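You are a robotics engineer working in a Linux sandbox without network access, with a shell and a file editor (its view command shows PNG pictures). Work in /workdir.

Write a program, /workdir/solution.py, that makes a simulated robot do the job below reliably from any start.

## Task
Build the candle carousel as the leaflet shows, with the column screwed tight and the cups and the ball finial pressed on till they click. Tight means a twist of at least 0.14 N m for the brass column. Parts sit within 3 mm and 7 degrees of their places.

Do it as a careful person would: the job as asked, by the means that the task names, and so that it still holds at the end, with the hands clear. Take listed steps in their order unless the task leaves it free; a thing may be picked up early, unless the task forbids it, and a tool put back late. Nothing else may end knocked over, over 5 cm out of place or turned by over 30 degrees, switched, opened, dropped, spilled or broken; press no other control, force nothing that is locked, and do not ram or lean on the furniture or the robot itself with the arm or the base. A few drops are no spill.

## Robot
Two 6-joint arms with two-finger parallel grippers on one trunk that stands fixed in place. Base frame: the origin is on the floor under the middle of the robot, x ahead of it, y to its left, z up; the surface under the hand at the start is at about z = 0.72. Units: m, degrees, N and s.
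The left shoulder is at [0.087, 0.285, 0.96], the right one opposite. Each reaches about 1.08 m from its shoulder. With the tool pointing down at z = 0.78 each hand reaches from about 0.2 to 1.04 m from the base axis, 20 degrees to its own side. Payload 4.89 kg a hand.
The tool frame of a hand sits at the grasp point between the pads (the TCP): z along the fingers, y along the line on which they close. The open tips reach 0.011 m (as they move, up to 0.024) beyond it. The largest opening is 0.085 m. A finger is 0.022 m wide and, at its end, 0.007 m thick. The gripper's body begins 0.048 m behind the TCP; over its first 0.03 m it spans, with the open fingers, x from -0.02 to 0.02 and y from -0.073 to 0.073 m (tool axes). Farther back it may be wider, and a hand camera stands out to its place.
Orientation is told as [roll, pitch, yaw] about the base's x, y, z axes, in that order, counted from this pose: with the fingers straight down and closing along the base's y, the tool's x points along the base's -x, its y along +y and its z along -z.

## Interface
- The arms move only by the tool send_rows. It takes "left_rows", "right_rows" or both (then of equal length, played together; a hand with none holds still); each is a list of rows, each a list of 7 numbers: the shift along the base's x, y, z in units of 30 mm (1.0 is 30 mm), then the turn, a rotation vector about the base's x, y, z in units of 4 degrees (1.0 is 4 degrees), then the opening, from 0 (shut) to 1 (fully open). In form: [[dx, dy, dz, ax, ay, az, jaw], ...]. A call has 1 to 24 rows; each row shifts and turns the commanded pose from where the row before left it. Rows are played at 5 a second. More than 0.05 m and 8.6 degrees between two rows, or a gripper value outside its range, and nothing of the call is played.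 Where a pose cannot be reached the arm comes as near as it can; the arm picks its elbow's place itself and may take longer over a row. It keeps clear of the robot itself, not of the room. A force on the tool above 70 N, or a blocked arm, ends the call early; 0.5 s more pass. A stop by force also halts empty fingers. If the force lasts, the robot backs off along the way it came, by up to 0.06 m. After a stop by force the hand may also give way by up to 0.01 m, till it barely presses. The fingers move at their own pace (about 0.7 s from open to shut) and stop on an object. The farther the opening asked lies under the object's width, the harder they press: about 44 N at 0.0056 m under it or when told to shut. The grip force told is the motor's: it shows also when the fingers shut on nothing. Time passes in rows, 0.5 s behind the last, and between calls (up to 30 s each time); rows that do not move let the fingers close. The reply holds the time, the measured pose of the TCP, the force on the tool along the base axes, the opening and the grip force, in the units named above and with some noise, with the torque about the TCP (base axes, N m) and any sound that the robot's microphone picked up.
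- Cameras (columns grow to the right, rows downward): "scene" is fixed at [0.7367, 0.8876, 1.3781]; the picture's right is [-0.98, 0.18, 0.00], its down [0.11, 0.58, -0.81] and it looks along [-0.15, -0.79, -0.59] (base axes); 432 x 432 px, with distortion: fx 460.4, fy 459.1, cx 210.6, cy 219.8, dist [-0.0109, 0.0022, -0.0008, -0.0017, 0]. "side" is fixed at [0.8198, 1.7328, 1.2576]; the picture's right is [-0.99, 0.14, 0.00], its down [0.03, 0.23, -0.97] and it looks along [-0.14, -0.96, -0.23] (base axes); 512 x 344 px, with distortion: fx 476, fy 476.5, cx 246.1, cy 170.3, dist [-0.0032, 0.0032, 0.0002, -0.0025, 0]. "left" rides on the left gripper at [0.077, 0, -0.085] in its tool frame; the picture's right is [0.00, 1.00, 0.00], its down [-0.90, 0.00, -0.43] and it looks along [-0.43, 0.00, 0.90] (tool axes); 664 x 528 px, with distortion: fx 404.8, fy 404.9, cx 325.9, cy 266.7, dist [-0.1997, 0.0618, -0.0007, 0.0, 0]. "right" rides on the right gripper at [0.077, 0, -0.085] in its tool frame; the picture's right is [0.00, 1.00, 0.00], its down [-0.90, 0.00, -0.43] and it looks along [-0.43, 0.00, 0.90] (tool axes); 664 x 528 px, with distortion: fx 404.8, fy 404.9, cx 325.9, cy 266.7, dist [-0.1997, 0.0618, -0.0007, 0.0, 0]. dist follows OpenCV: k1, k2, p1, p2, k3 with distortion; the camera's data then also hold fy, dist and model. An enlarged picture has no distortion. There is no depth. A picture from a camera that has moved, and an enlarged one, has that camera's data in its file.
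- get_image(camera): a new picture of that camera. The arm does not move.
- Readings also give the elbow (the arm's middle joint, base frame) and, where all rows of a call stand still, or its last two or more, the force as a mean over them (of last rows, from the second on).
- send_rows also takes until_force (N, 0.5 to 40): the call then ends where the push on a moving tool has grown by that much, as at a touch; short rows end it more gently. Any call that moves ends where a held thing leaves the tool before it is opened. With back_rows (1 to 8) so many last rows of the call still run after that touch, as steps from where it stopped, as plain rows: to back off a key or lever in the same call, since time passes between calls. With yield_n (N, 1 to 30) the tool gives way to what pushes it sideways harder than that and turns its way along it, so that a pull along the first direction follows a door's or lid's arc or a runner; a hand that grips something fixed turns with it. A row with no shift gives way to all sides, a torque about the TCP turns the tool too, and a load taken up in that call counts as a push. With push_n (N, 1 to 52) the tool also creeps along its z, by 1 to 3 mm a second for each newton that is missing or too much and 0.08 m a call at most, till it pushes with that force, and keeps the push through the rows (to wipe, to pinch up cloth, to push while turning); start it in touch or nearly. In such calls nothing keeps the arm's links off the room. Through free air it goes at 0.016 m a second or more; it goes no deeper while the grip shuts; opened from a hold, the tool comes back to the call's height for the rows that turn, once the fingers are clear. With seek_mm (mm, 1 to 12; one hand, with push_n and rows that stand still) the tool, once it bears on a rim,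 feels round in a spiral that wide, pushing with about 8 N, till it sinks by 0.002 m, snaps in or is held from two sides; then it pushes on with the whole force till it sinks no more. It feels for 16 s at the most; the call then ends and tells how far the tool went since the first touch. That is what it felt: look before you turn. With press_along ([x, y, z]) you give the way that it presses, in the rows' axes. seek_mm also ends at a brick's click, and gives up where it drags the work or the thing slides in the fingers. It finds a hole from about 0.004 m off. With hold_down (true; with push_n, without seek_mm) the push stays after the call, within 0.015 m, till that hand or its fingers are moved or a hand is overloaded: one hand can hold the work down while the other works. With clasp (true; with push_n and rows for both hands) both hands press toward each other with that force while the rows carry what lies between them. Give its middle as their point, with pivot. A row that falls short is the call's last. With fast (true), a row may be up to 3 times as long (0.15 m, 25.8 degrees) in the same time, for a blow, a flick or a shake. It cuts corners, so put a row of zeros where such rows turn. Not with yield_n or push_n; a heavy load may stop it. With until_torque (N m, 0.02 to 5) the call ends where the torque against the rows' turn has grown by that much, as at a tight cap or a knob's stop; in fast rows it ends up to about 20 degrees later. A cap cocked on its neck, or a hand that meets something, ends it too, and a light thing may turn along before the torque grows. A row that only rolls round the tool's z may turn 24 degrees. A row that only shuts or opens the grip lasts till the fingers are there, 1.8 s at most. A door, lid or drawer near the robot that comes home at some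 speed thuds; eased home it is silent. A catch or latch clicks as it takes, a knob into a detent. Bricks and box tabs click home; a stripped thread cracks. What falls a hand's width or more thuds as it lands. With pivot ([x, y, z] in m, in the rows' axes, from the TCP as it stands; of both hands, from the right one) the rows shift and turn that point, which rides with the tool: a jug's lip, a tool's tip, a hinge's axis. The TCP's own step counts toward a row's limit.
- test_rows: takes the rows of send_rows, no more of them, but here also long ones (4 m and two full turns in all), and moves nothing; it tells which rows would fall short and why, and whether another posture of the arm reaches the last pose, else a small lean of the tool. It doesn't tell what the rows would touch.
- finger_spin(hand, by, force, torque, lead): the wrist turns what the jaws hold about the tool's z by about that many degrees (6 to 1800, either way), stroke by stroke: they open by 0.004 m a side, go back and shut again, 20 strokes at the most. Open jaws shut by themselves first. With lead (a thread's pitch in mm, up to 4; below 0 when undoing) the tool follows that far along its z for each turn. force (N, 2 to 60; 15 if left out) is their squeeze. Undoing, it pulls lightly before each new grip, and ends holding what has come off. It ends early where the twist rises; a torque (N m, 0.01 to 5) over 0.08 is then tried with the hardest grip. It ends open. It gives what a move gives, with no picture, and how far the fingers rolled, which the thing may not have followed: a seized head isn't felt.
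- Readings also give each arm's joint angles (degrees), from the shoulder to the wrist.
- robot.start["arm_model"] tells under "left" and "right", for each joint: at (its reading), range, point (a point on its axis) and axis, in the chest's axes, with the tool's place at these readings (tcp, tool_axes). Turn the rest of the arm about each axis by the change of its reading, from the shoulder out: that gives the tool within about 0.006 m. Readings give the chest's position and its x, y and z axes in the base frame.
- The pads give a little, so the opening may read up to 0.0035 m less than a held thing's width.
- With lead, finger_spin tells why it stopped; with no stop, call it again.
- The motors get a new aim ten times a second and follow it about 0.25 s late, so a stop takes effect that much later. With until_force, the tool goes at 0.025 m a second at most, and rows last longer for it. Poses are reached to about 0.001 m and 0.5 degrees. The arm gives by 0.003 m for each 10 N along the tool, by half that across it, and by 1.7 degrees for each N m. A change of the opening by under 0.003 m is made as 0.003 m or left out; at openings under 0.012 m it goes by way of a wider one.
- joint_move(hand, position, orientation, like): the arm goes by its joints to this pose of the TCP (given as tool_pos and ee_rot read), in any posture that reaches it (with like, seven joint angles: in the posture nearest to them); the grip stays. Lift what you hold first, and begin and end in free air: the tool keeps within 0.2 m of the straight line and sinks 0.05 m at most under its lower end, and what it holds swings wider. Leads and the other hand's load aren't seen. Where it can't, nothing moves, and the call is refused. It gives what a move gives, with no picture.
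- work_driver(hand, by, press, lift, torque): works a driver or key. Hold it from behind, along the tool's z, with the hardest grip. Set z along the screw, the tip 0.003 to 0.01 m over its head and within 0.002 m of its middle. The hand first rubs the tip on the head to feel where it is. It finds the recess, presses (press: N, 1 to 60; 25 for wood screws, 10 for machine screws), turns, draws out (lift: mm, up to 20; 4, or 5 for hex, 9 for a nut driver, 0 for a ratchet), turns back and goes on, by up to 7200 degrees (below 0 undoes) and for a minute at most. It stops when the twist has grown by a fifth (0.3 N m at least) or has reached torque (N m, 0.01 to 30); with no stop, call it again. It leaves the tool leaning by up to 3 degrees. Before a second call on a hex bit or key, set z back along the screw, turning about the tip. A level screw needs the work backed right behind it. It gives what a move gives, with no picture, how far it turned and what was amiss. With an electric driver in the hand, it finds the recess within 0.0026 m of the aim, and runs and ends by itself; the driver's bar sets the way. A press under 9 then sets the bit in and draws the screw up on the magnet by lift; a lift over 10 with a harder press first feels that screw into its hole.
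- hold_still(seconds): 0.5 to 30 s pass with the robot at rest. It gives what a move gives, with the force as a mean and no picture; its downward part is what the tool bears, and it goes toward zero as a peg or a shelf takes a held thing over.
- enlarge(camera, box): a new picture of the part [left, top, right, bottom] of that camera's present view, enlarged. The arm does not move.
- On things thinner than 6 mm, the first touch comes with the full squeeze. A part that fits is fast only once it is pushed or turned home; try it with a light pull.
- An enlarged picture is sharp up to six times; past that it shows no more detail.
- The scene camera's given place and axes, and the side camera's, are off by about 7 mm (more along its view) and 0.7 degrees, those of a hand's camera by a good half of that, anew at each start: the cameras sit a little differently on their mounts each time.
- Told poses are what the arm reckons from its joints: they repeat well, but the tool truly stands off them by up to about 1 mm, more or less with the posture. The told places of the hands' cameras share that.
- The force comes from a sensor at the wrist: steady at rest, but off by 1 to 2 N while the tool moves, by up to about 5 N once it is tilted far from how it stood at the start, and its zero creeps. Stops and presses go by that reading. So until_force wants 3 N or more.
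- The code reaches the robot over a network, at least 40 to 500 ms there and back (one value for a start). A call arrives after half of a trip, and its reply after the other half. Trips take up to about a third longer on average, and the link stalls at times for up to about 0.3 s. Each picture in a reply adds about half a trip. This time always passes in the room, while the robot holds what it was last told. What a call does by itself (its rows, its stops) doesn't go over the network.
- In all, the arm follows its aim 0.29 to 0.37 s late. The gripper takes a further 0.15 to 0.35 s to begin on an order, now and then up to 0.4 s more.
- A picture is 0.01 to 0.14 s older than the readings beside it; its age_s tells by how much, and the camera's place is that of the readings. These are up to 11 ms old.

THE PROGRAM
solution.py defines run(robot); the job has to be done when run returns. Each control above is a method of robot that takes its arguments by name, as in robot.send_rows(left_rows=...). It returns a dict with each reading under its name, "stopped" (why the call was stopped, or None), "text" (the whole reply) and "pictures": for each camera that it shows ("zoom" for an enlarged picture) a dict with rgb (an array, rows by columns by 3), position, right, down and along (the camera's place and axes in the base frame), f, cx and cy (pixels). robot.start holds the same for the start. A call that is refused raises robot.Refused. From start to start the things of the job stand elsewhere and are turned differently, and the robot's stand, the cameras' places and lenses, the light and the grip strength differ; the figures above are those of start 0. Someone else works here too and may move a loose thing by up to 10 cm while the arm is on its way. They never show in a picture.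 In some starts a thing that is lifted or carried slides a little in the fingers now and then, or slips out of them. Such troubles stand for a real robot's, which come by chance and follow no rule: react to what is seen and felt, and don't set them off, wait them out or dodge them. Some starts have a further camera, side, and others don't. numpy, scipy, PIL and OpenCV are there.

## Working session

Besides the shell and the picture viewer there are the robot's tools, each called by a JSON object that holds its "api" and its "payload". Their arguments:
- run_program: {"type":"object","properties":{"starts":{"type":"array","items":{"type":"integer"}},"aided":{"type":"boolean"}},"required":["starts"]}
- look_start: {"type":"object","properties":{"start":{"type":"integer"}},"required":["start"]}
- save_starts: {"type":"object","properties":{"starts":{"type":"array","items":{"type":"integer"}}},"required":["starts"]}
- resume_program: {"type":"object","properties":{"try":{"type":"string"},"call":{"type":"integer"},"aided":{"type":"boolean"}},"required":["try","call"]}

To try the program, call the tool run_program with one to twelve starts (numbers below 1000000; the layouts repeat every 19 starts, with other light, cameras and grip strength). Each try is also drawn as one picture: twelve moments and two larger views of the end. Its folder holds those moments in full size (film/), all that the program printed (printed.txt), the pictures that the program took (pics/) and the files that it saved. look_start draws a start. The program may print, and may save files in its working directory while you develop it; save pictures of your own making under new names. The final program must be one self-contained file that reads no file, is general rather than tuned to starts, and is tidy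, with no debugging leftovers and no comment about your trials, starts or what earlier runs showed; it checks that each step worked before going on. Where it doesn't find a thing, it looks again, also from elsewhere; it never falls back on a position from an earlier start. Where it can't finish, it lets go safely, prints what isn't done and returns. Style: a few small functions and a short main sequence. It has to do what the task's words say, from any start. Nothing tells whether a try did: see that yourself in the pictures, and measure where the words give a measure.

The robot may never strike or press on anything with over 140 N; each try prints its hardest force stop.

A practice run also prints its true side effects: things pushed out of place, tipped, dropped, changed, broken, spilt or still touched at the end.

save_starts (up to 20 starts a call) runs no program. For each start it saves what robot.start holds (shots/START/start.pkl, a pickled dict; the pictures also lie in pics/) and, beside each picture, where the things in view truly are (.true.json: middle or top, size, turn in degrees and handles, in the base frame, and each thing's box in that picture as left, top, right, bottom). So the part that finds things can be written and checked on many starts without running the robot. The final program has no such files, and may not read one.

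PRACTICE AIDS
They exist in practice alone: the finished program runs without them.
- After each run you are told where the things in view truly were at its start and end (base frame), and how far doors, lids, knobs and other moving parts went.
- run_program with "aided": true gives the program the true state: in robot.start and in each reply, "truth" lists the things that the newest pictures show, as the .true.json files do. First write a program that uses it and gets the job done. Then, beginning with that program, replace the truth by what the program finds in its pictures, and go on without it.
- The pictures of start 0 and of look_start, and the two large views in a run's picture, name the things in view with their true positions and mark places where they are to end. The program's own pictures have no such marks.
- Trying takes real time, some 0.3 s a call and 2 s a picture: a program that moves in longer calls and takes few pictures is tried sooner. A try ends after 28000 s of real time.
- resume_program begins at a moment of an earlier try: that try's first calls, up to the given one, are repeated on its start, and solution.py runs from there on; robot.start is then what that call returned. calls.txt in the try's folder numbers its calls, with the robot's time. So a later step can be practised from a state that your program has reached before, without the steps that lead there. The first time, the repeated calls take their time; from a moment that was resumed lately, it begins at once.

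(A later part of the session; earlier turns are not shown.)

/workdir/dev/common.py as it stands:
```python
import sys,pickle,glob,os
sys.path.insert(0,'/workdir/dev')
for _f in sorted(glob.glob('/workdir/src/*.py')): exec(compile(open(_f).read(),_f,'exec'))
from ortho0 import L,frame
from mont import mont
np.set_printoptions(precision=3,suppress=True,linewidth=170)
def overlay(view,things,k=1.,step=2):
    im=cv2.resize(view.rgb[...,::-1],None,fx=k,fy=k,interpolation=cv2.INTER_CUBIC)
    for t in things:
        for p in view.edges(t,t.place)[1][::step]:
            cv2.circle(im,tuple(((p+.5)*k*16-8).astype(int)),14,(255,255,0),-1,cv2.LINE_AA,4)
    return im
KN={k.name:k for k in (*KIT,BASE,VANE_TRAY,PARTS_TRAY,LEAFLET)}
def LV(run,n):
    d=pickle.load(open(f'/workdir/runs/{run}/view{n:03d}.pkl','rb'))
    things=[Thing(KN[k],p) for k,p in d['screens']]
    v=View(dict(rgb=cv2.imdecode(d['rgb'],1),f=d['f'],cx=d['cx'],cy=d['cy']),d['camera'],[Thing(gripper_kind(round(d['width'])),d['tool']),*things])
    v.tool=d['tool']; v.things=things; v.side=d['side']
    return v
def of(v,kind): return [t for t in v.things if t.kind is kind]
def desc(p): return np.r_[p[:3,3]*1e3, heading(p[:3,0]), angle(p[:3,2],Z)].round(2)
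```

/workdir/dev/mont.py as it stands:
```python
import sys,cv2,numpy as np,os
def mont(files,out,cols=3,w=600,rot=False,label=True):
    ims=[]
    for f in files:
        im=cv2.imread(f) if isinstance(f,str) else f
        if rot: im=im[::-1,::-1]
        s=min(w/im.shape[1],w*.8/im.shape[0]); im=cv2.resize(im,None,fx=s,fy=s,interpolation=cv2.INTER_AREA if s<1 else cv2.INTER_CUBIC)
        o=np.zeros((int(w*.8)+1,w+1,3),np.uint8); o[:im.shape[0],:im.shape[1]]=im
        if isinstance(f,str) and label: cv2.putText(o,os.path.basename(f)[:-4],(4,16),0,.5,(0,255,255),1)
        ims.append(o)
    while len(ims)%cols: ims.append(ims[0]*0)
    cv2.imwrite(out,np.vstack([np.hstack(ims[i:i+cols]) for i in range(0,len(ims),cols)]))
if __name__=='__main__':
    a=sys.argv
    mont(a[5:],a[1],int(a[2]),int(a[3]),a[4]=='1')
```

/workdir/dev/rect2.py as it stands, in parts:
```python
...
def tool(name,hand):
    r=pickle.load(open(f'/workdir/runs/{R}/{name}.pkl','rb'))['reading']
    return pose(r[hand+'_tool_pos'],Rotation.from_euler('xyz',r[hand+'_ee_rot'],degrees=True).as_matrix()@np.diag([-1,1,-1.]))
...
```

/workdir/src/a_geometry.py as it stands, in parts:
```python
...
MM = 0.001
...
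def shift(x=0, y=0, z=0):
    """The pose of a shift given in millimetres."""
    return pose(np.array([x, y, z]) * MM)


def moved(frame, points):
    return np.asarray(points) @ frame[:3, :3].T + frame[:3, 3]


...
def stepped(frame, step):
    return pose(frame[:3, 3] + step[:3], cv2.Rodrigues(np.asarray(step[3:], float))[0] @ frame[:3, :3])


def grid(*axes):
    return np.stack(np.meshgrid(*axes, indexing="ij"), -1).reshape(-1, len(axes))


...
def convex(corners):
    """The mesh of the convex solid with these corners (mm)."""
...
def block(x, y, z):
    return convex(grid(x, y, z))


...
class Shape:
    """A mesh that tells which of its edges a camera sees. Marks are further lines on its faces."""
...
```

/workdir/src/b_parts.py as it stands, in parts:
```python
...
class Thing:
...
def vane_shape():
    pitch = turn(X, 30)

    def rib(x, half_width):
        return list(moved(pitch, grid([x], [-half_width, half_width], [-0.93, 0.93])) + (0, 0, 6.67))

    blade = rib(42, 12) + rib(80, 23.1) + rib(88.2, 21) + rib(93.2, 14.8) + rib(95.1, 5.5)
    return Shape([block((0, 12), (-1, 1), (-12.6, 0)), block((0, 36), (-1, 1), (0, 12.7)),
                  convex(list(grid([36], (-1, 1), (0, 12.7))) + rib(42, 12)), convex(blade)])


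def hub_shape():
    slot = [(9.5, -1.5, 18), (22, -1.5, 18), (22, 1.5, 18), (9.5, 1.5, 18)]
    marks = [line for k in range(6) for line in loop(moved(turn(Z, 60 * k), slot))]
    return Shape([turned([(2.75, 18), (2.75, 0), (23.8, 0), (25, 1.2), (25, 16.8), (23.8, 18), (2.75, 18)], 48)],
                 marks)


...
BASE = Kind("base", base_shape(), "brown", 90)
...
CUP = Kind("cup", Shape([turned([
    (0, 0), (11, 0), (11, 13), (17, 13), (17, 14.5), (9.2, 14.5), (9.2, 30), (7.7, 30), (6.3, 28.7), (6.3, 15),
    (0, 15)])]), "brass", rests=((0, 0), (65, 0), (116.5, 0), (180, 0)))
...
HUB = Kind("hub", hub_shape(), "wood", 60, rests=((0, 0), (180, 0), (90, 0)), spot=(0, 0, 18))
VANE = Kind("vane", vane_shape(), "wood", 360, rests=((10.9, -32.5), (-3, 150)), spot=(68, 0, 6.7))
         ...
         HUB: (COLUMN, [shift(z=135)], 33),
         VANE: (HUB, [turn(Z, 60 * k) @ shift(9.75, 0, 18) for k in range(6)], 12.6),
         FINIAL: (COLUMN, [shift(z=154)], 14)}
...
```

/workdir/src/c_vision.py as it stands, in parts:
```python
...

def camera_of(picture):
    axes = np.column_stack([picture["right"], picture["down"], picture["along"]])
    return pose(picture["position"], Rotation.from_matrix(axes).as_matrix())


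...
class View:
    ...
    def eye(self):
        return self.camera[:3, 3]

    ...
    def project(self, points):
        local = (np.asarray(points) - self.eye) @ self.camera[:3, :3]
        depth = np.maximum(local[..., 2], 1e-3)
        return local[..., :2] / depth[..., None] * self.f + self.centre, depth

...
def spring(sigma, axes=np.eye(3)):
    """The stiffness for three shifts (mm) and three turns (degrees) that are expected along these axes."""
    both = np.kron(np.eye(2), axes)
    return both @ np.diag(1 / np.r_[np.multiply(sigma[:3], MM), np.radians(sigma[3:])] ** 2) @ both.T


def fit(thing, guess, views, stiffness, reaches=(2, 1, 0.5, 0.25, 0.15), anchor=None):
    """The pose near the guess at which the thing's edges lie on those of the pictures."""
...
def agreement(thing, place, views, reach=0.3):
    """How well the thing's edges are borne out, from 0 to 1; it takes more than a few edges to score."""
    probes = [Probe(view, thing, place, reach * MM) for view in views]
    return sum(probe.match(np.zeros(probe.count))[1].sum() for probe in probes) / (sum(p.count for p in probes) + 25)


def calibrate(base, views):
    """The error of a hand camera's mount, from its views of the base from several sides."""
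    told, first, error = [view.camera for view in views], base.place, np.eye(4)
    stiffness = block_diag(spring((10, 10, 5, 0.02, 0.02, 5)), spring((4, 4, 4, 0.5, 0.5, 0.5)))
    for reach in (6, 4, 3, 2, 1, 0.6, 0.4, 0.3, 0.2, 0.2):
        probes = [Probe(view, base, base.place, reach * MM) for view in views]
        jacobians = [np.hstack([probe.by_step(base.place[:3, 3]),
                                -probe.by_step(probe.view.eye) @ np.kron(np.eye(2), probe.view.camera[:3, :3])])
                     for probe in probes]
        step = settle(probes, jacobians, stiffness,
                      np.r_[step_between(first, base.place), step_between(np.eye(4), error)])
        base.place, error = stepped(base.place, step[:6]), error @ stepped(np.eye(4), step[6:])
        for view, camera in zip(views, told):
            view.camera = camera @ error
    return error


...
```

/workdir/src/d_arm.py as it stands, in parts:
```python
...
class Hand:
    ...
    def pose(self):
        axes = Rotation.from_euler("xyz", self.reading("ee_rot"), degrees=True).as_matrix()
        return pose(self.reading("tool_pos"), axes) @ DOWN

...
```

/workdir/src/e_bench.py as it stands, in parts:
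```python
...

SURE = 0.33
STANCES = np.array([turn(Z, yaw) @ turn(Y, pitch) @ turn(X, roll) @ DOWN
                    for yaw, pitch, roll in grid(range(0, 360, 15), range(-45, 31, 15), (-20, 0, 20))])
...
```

```bash
cd /workdir && R=runs/013_start1; python dev/mont.py v/a.jpg 3 640 0 $R/o054_vane.jpg $R/o055_hub.jpg $R/o059_hub.jpg $R/o070_vane.jpg $R/o071_hub.jpg $R/o047_cup.jpg; python -c "
import json;d=json.load(open('/workdir/start0/pics/000_scene.true.json')) if __import__('os').path.exists('/workdir/start0/pics/000_scene.true.json') else None;print(d)" | cut -c1-300; ls shots | head -3; ls shots/0 shots/0/pics; head -c 900 shots/0/pics/*scene.true.json
```

```text
None
0
1
10
shots/0:
pics
start.pkl

shots/0/pics:
000_left.json
000_left.png
000_left.true.json
000_right.json
000_right.png
000_right.true.json
000_scene.json
000_scene.png
000_scene.true.json
000_side.json
000_side.png
000_side.true.json
{"time_s": 0.0, "things": [{"name": "carousel base", "centre": [0.65, 0.071, 0.737], "size": [0.164, 0.164, 0.034], "yaw": -134.0, "tilt": 0, "foot_top_z": [0.72, 0.754], "box": [145, 217, 217, 266]}, {"name": "chime candle", "centre": [0.927, 0.238, 0.771], "size": [0.012, 0.012, 0.078], "yaw": -130.0, "tilt": 0, "foot_top_z": [0.732, 0.81], "box": [38, 277, 50, 304]}, {"name": "chime candle", "centre": [0.891, 0.196, 0.771], "size": [0.012, 0.012, 0.078], "yaw": -130.0, "tilt": 0, "foot_top_z": [0.732, 0.81], "box": [61, 260, 72, 286]}, {"name": "chime candle", "centre": [0.855, 0.153, 0.771], "size": [0.012, 0.012, 0.078], "yaw": -130.0, "tilt": 0, "foot_top_z": [0.732, 0.81], "box": [81, 245, 91, 270]}, {"name": "chime candle", "centre": [0.818, 0.11, 0.771], "size": [0.012, 0.012, 0.078], "yaw": -130.0, "tilt": 0, "foot_top_z": [0.732, 0.81], "box": [100, 231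, 109, 254]}, {"name": "
```

View /workdir/v/a.jpg

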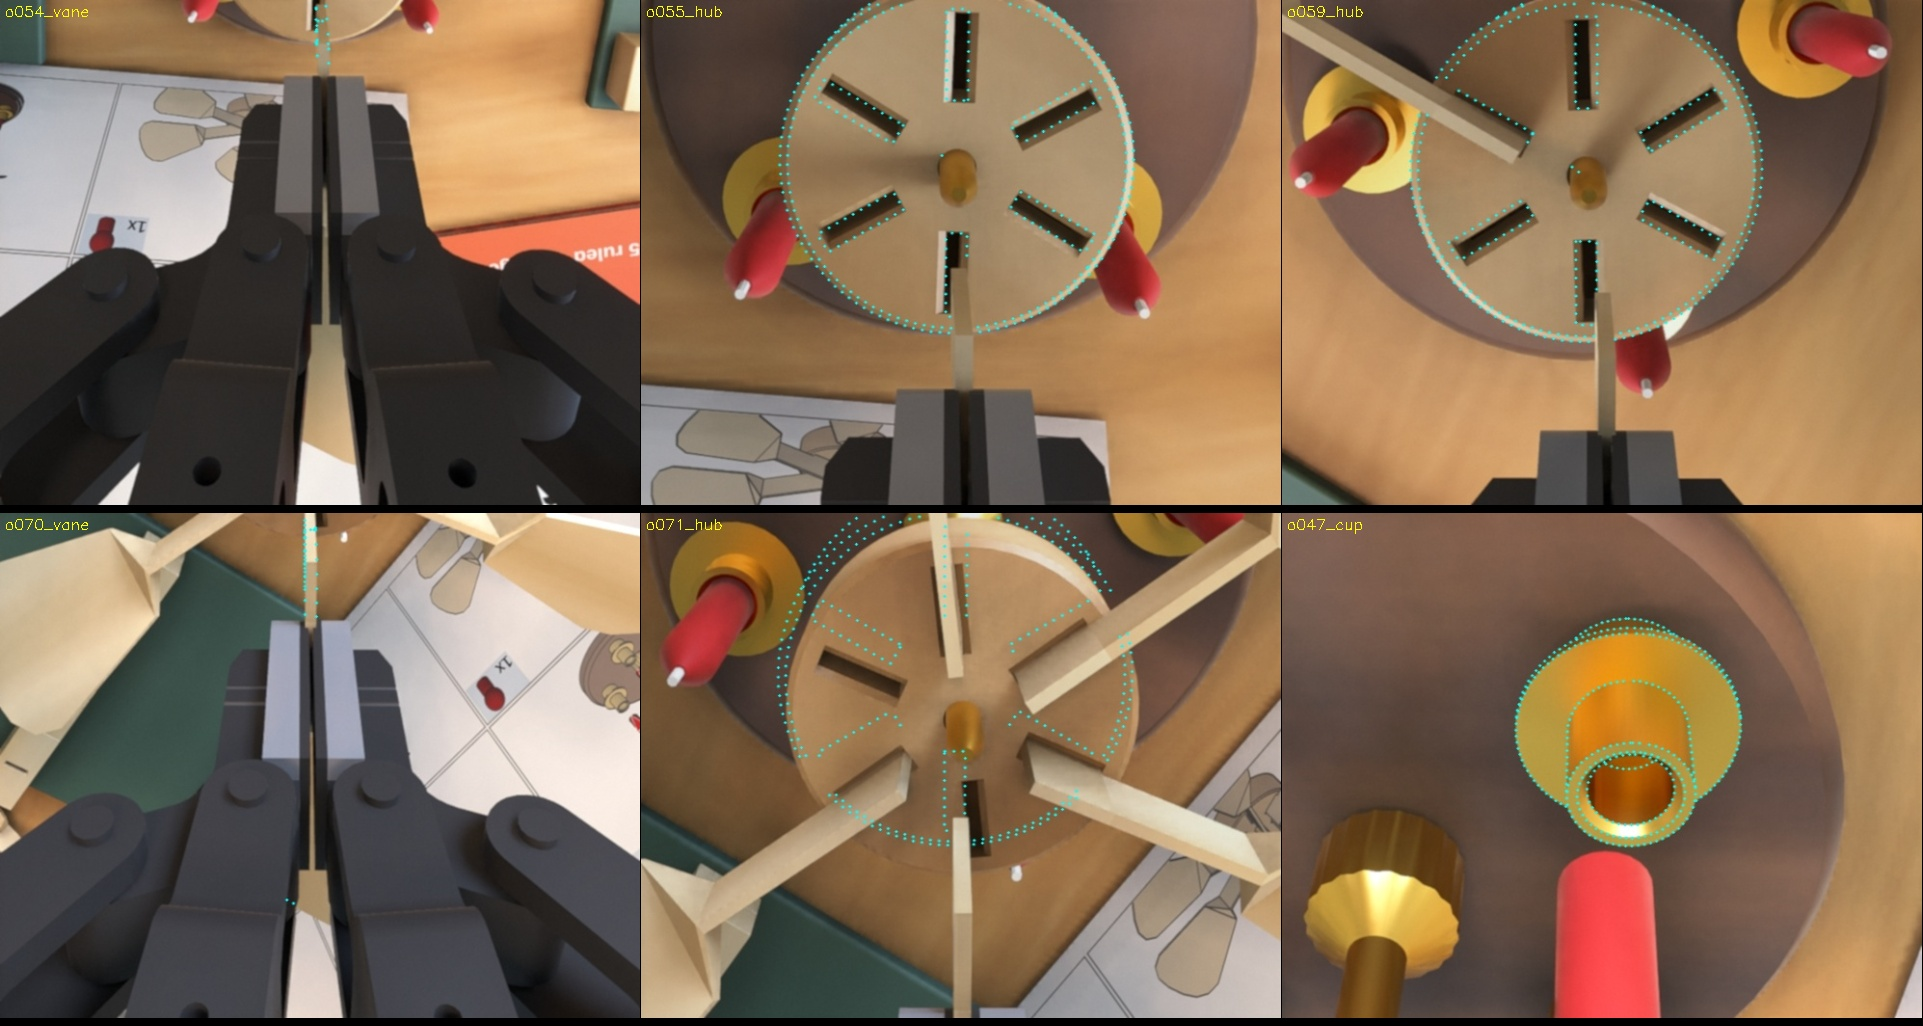

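```bash
cd /workdir && cat > dev/t.py <<'E'
from common import *
out=[]
for n in (50,55,59,63):
    v=LV('013_start1',n); h=of(v,HUB)[0]
    p=fit(h,h.place,[v],spring((3,3,.7,.1,.1,5)),(4,3,2,1,.5,.25,.15)); print(desc(p),agreement(h,p,[v]), moved(inv(p),v.eye)*1e3, v.f/norm(v.eye-p[:3,3])*MM)
    k=16; g=np.arange(-27*k,27*k)/k
    P=np.stack(np.broadcast_arrays(g[None],-g[:,None],18+0*g[None]),-1)*MM
    im=cv2.remap(v.rgb,v.project(moved(p,P))[0].astype(np.float32),None,cv2.INTER_CUBIC)[...,::-1].copy()
    for x in range(-26,27):
        for y in (-4,4): cv2.circle(im,(int((x+27)*k),int((27-y)*k)),1+(x%5==0),(255,255,0),-1)
    for y in range(-4,5):
        for x in (-7,7,-24,24): cv2.circle(im,(int((x+27)*k),int((27-y)*k)),1,(255,255,0),-1)
    out.append(im)
cv2.imwrite('/workdir/v/a.jpg',np.vstack([np.hstack(out[:2]),np.hstack(out[2:])]))
E
cd dev && OMP_NUM_THREADS=1 python t.py
```

```text
[709.37  52.08 931.71  19.51   0.41] 0.5706265257595226 [ 80.194  -0.804 115.403] 8.616455463906876
[712.13  50.21 877.14  19.65   0.03] 0.6134064115898962 [-19.67   28.933 185.283] 6.6945217037343605
[711.96  51.28 877.23  19.49   0.02] 0.5782054928910083 [-13.812 -25.573 185.591] 6.6307083717819575
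[710.3   48.27 877.11  25.37   0.01] 0.5242567542215459 [ 53.856  -0.005 173.665] 6.686142414346102
```

View /workdir/v/a.jpg

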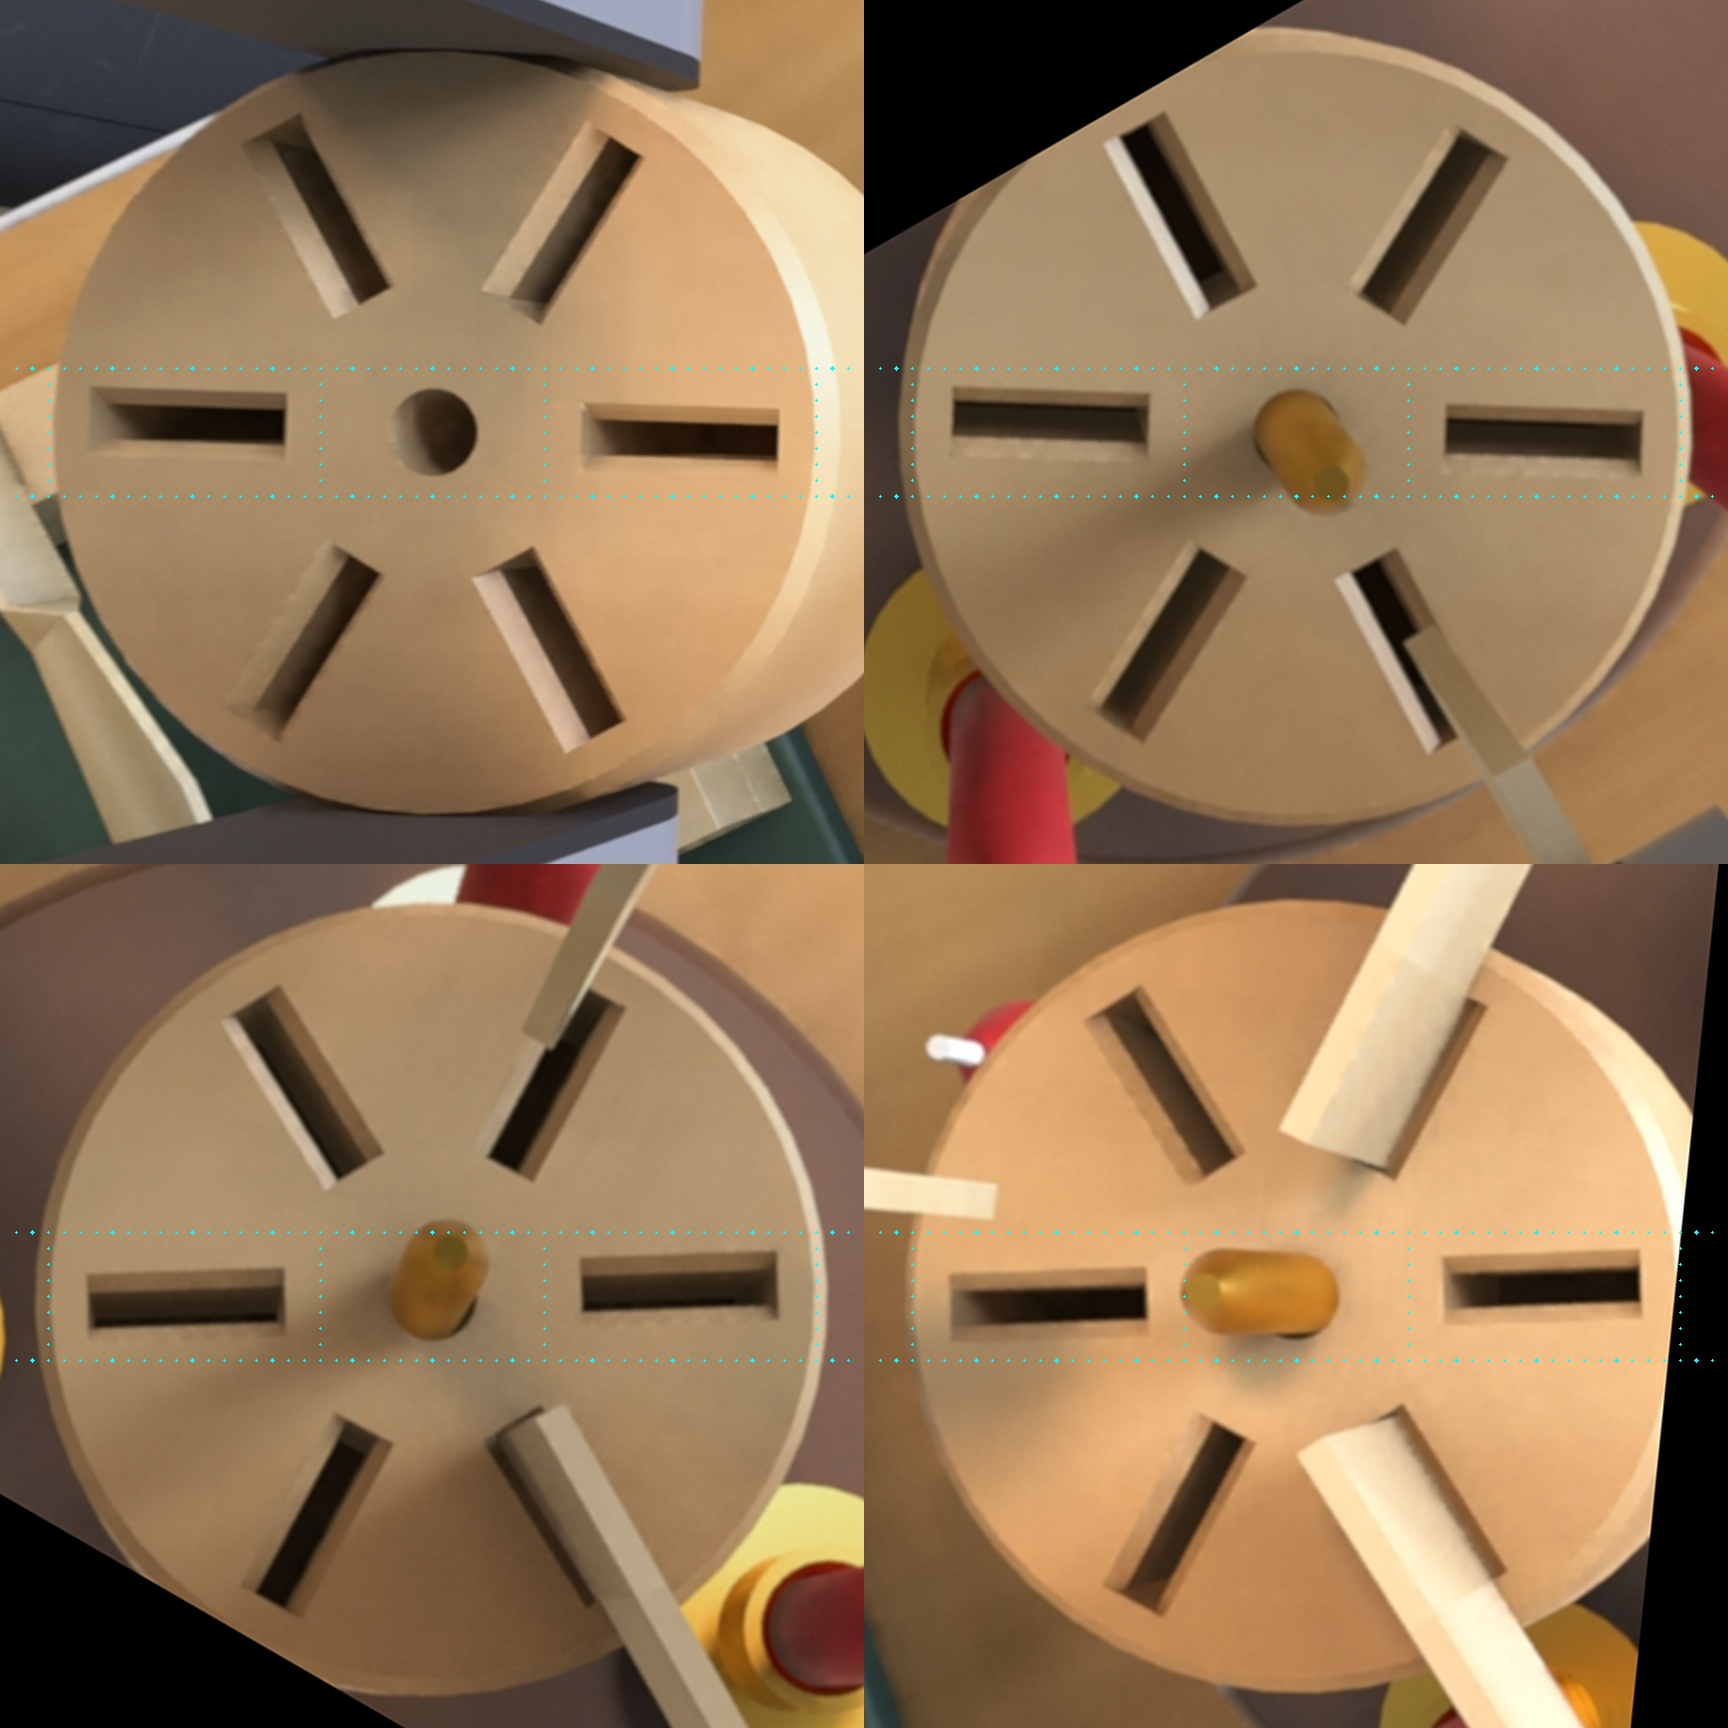

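```bash
cd /workdir && ls runs/006_start0 | head -40; cat dev/rect.py | head -30; R=runs/013_start1; python dev/mont.py v/a.jpg 2 664 0 $R/o052_vane.jpg $R/o056_vane.jpg $R/o060_vane.jpg $R/o061_vane.jpg
```

```text
calls.txt
f0.pkl
f0.png
f1.pkl
f1.png
f2.pkl
f2.png
film
film.png
gfront.pkl
gfront.png
gfront_0.2.pkl
gfront_0.2.png
gfront_0.5.pkl
gfront_0.5.png
gfront_0.pkl
gfront_0.png
gfront_1.pkl
gfront_1.png
gside.pkl
gside.png
gside_z.pkl
gside_z.png
l0.pkl
l0.png
l1.pkl
l1.png
l2.pkl
l2.png
own_0.2.pkl
own_0.2.png
own_0.5.pkl
own_0.5.png
own_0.pkl
own_0.png
own_1.pkl
own_1.png
pics
printed.txt
solution.py
from common import *
COR=pickle.load(open('cor0.pkl','rb'))
def V(name,hand,run='003_start0'):
    p=pickle.load(open(f'/workdir/runs/{run}/{name}.pkl','rb')); return View(p,camera_of(p)@COR[hand])
def rect(v,o,ex,ey,xr,yr,k=12,step=5):
    x,y=np.meshgrid(np.arange(xr[0]*k,xr[1]*k)/k,np.arange(yr[1]*k,yr[0]*k,-1)/k)
    px,_=v.project(o+(x[...,None]*ex+y[...,None]*ey)*MM)
    im=cv2.remap(v.rgb[...,::-1],px.astype('f'),None,cv2.INTER_CUBIC)
    for a in range(-200,200,step):
        if xr[0]<a<xr[1]: cv2.putText(im,str(a),(int((a-xr[0])*k)-8,12),0,.4,(255,255,255),1)
        if yr[0]<a<yr[1]: cv2.putText(im,str(a),(0,int((yr[1]-a)*k)+4),0,.4,(255,255,255),1)
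        for b in range(-200,200,step):
            cv2.drawMarker(im,(int((a-xr[0])*k),int((yr[1]-b)*k)),(255,255,0),0,5,1)
    return im
def side(v,o,xr,yr,k=12):
    o=np.array(o); d=o-v.eye; ex=unit(np.cross(d,Z)); return rect(v,o,ex,Z,xr,yr,k)
def hs(ims):
    h=max(i.shape[0] for i in ims); return np.hstack([np.pad(i,((0,h-i.shape[0]),(0,4),(0,0))) for i in ims])
if __name__=='__main__':
    a=[side(V('column_bot','left'),[.81,.33,.728],(-18,18),(-8,37)),side(V('column_top','left'),[.81,.33,.728],(-13,13),(124,171)),
       side(V('cup','left'),[.802,.198,.728],(-21,21),(-8,37)),side(V('candle','left'),[.818,.11,.732],(-12,12),(36,82)),
       side(V('base2','right'),[.65+.0566,.071+.001,.72],(-10,10),(10,40))]
    cv2.imwrite('/workdir/v/a.jpg',hs(a))
```

View /workdir/v/a.jpg

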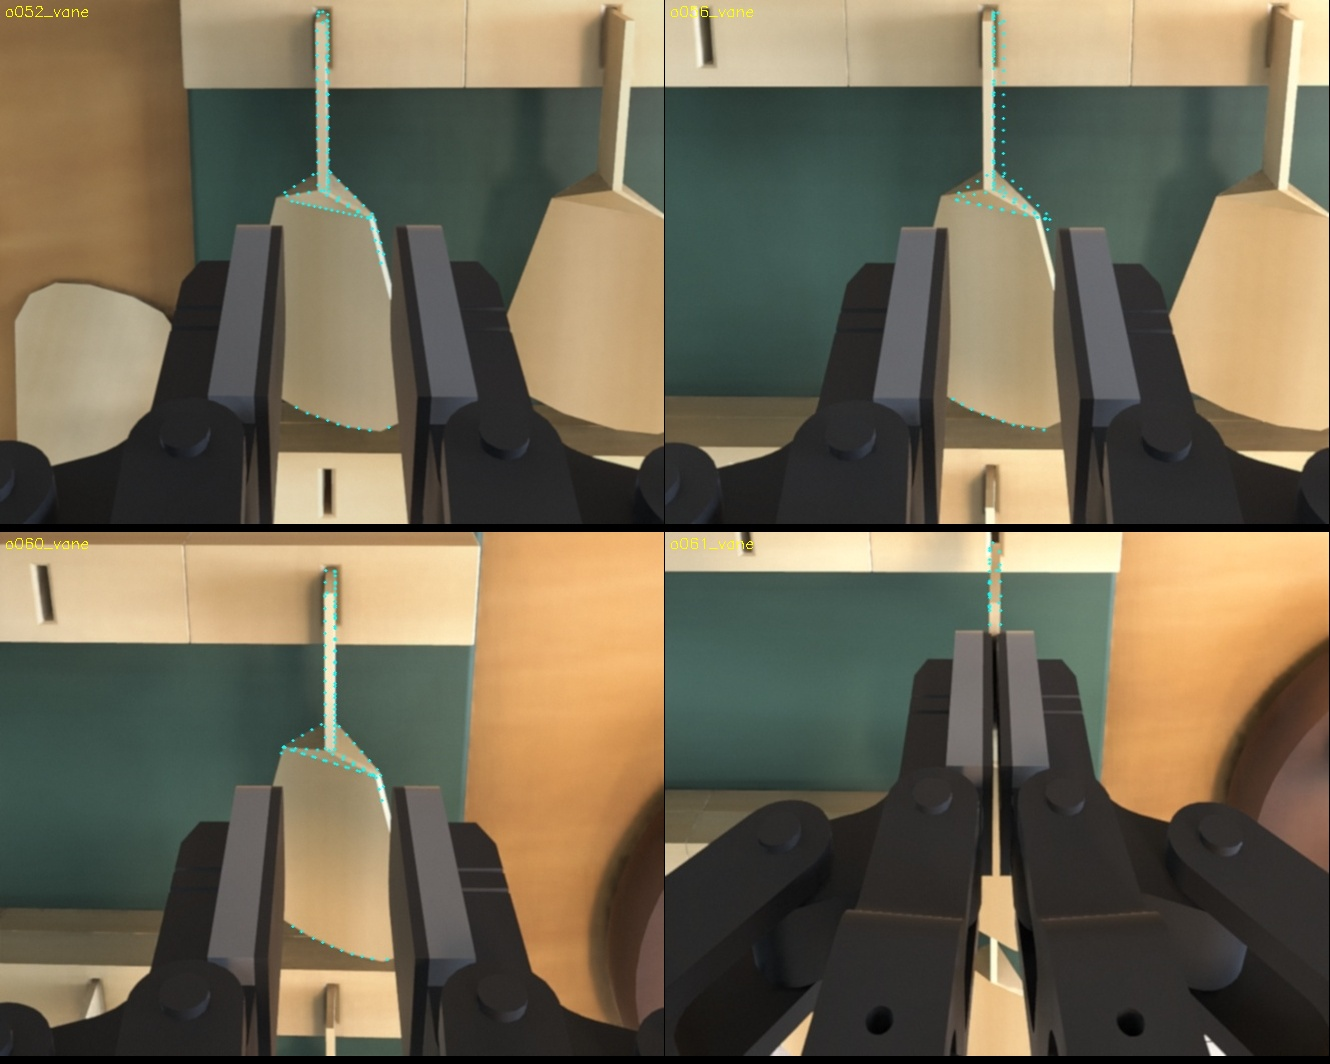

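```bash
cd /workdir && R=runs/006_start0; python dev/mont.py v/a.jpg 3 664 0 $R/l0.png $R/l1.png $R/l2.png $R/f0.png $R/f1.png $R/f2.png
```

```text
(no output)
```

View /workdir/v/a.jpg

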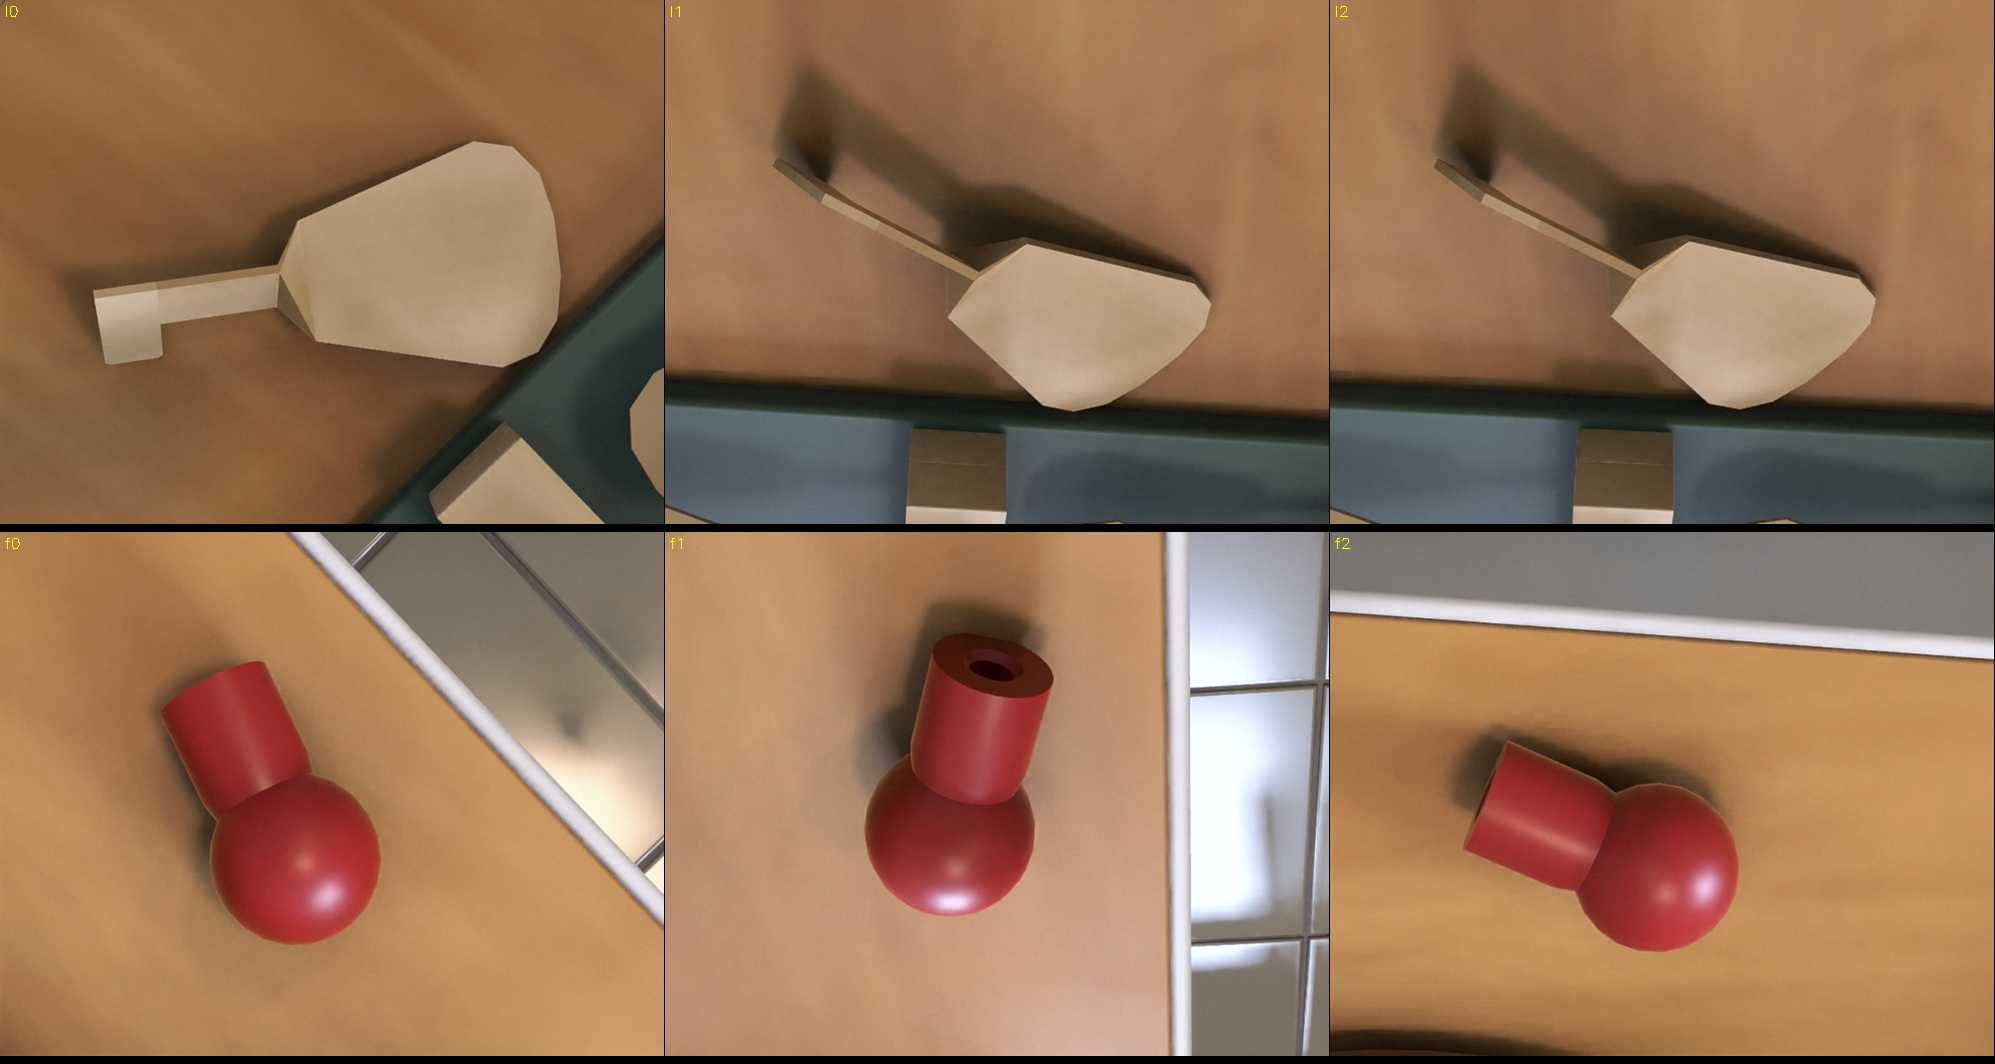

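```bash
cd /workdir
python - <<'E'
p='src/b_parts.py'; s=open(p).read()
s=s.replace("slot = [(9.5, -1.5, 18), (22, -1.5, 18), (22, 1.5, 18), (9.5, 1.5, 18)]","slot = [(9.3, -2.08, 18), (21.6, -2.08, 18), (21.6, 2.08, 18), (9.3, 2.08, 18)]")
s=s.replace("shift(9.75, 0, 18)","shift(9.45, 0, 18)")
s=s.replace('''    return Shape([block((0, 12), (-1, 1), (-12.6, 0)), block((0, 36), (-1, 1), (0, 12.7)),
                  convex(list(grid([36], (-1, 1), (0, 12.7))) + rib(42, 12)), convex(blade)])''','''    return Shape([block((0, 12), (-1, 1), (-12.6, 0)), block((0, 36), (-1, 1), (0, 12.7)),
                  convex(list(grid([36], (-1, 1), (0, 12.7))) + rib(42, 12)), convex(blade)],
                 [grid([0], (-0.7, 0.7), [z]) for z in (-12.6, 12.7)] * 10)''')
open(p,'w').write(s)
p='src/c_vision.py'; s=open(p).read()
s=s.replace('''def calibrate(base, views):''','''def locate(thing, views, sigmas, axes=np.eye(3)):
    """The agreement and the pose of the best fit near a thing's pose. Each sigma tells how far off that pose
    may be, as for spring(); a later, wider one has to do clearly better."""
    centre, best = pose(thing.kind.shape.middle), (-1, thing.place)
    for rank, sigma in enumerate(sigmas):
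        stiffness = spring(sigma, axes)
        spread = np.linalg.cholesky(inv(stiffness))
        reaches = np.geomspace(np.clip(max(sigma[:3]), 1, 3), 0.15, 6)
        for start in SCATTER[:5 + 10 * rank]:
            if best[0] < CERTAIN:
                guess = stepped(thing.place @ centre, spread @ start) @ inv(centre)
                place = fit(thing, guess, views, stiffness, reaches, thing.place)
                best = max(best, (agreement(thing, place, views) - 0.04 * rank, place), key=lambda found: found[0])
    return best


def calibrate(base, views):''')
s=s.replace('''def camera_of(picture):''','''SURE, CERTAIN = 0.33, 0.52
SCATTER = np.vstack([np.zeros(6), np.random.default_rng(1).uniform(-1.5, 1.5, (24, 6))])


def camera_of(picture):''')
s=s.replace("spring((10, 10, 5, 0.02, 0.02, 5))","spring((10, 10, 0.05, 0.02, 0.02, 5))")
open(p,'w').write(s)
p='src/e_bench.py'; s=open(p).read()
s=s.replace("SURE = 0.33\n","")
open(p,'w').write(s)
E
cat > dev/t.py <<'E'
from common import *
import time
def go(n,kind,sig,axes=False,k=0):
    v=LV('013_start1',n); 
    th=of(v,kind); th=min(th,key=lambda t:norm(v.project(t.spot)[0]-v.size/2)) if not axes else min(th,key=lambda t:norm(t.place[:3,3]-v.tool[:3,3]))
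    t=time.time(); a,p=locate(th,[v],sig,v.tool[:3,:3] if axes else np.eye(3)); print(n,kind.name,round(a,2),desc(p), (inv(v.tool)@p)[:3,3]*1e3 if axes else '', '%.1fs'%(time.time()-t)); th.place=p
    return overlay(v,[th],1,1)
ims=[go(n,HUB,[(2.5,2.5,.1,.1,.1,4),(6,6,.1,.1,.1,20)]) for n in (55,59,63,67,71)]
ims+=[go(n,VANE,[(3,3,.3,.6,.6,3)]) for n in (52,56,60,64)]
mont(ims,'/workdir/v/a.jpg',3,640)
for n in (35,39,43,47): go(n,CUP,[(2.5,2.5,.1,.1,.1,4)])
for n in (19,23,27,31): go(n,BASE,[(2.5,2.5,.1,.1,.1,4)])
E
cd dev && OMP_NUM_THREADS=1 python t.py
```

```text
55 hub 0.57 [712.39  50.06 875.95  17.62   0.03]  0.1s
59 hub 0.5 [712.07  51.62 875.9   21.38   0.04]  1.1s
63 hub 0.47 [709.81  48.08 875.89  27.36   0.03]  1.0s
67 hub 0.47 [711.59  49.03 875.89  27.45   0.06]  1.0s
71 hub 0.38 [710.39  48.1  875.8   22.68   0.02]  1.1s
52 vane 0.59 [431.57 -72.89 754.31 -45.6    3.77]  0.0s
56 vane 0.63 [475.23 -29.63 753.33 -45.17   3.11]  0.1s
60 vane 0.61 [519.68  14.9  753.76 -45.41   3.54]  0.0s
64 vane 0.62 [ 554.79 -108.09  752.8   -45.42    3.06]  0.0s
35 cup 0.68 [713.97  -5.29 740.83  49.34   0.01]  0.1s
39 cup 0.66 [655.62  49.2  740.83  48.8    0.  ]  0.1s
43 cup 0.65 [709.88 106.16 740.85  49.69   0.02]  0.1s
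47 cup 0.64 [768.18  52.1  740.87  50.02   0.03]  0.1s
19 base 0.53 [711.98  51.33 720.79  46.93   0.02]  0.0s
23 base 0.49 [711.63  51.3  720.81  46.78   0.02]  0.2s
27 base 0.39 [711.12  51.06 720.82  46.97   0.04]  0.2s
31 base 0.39 [712.1   51.32 720.84  48.94   0.02]  0.2s
```

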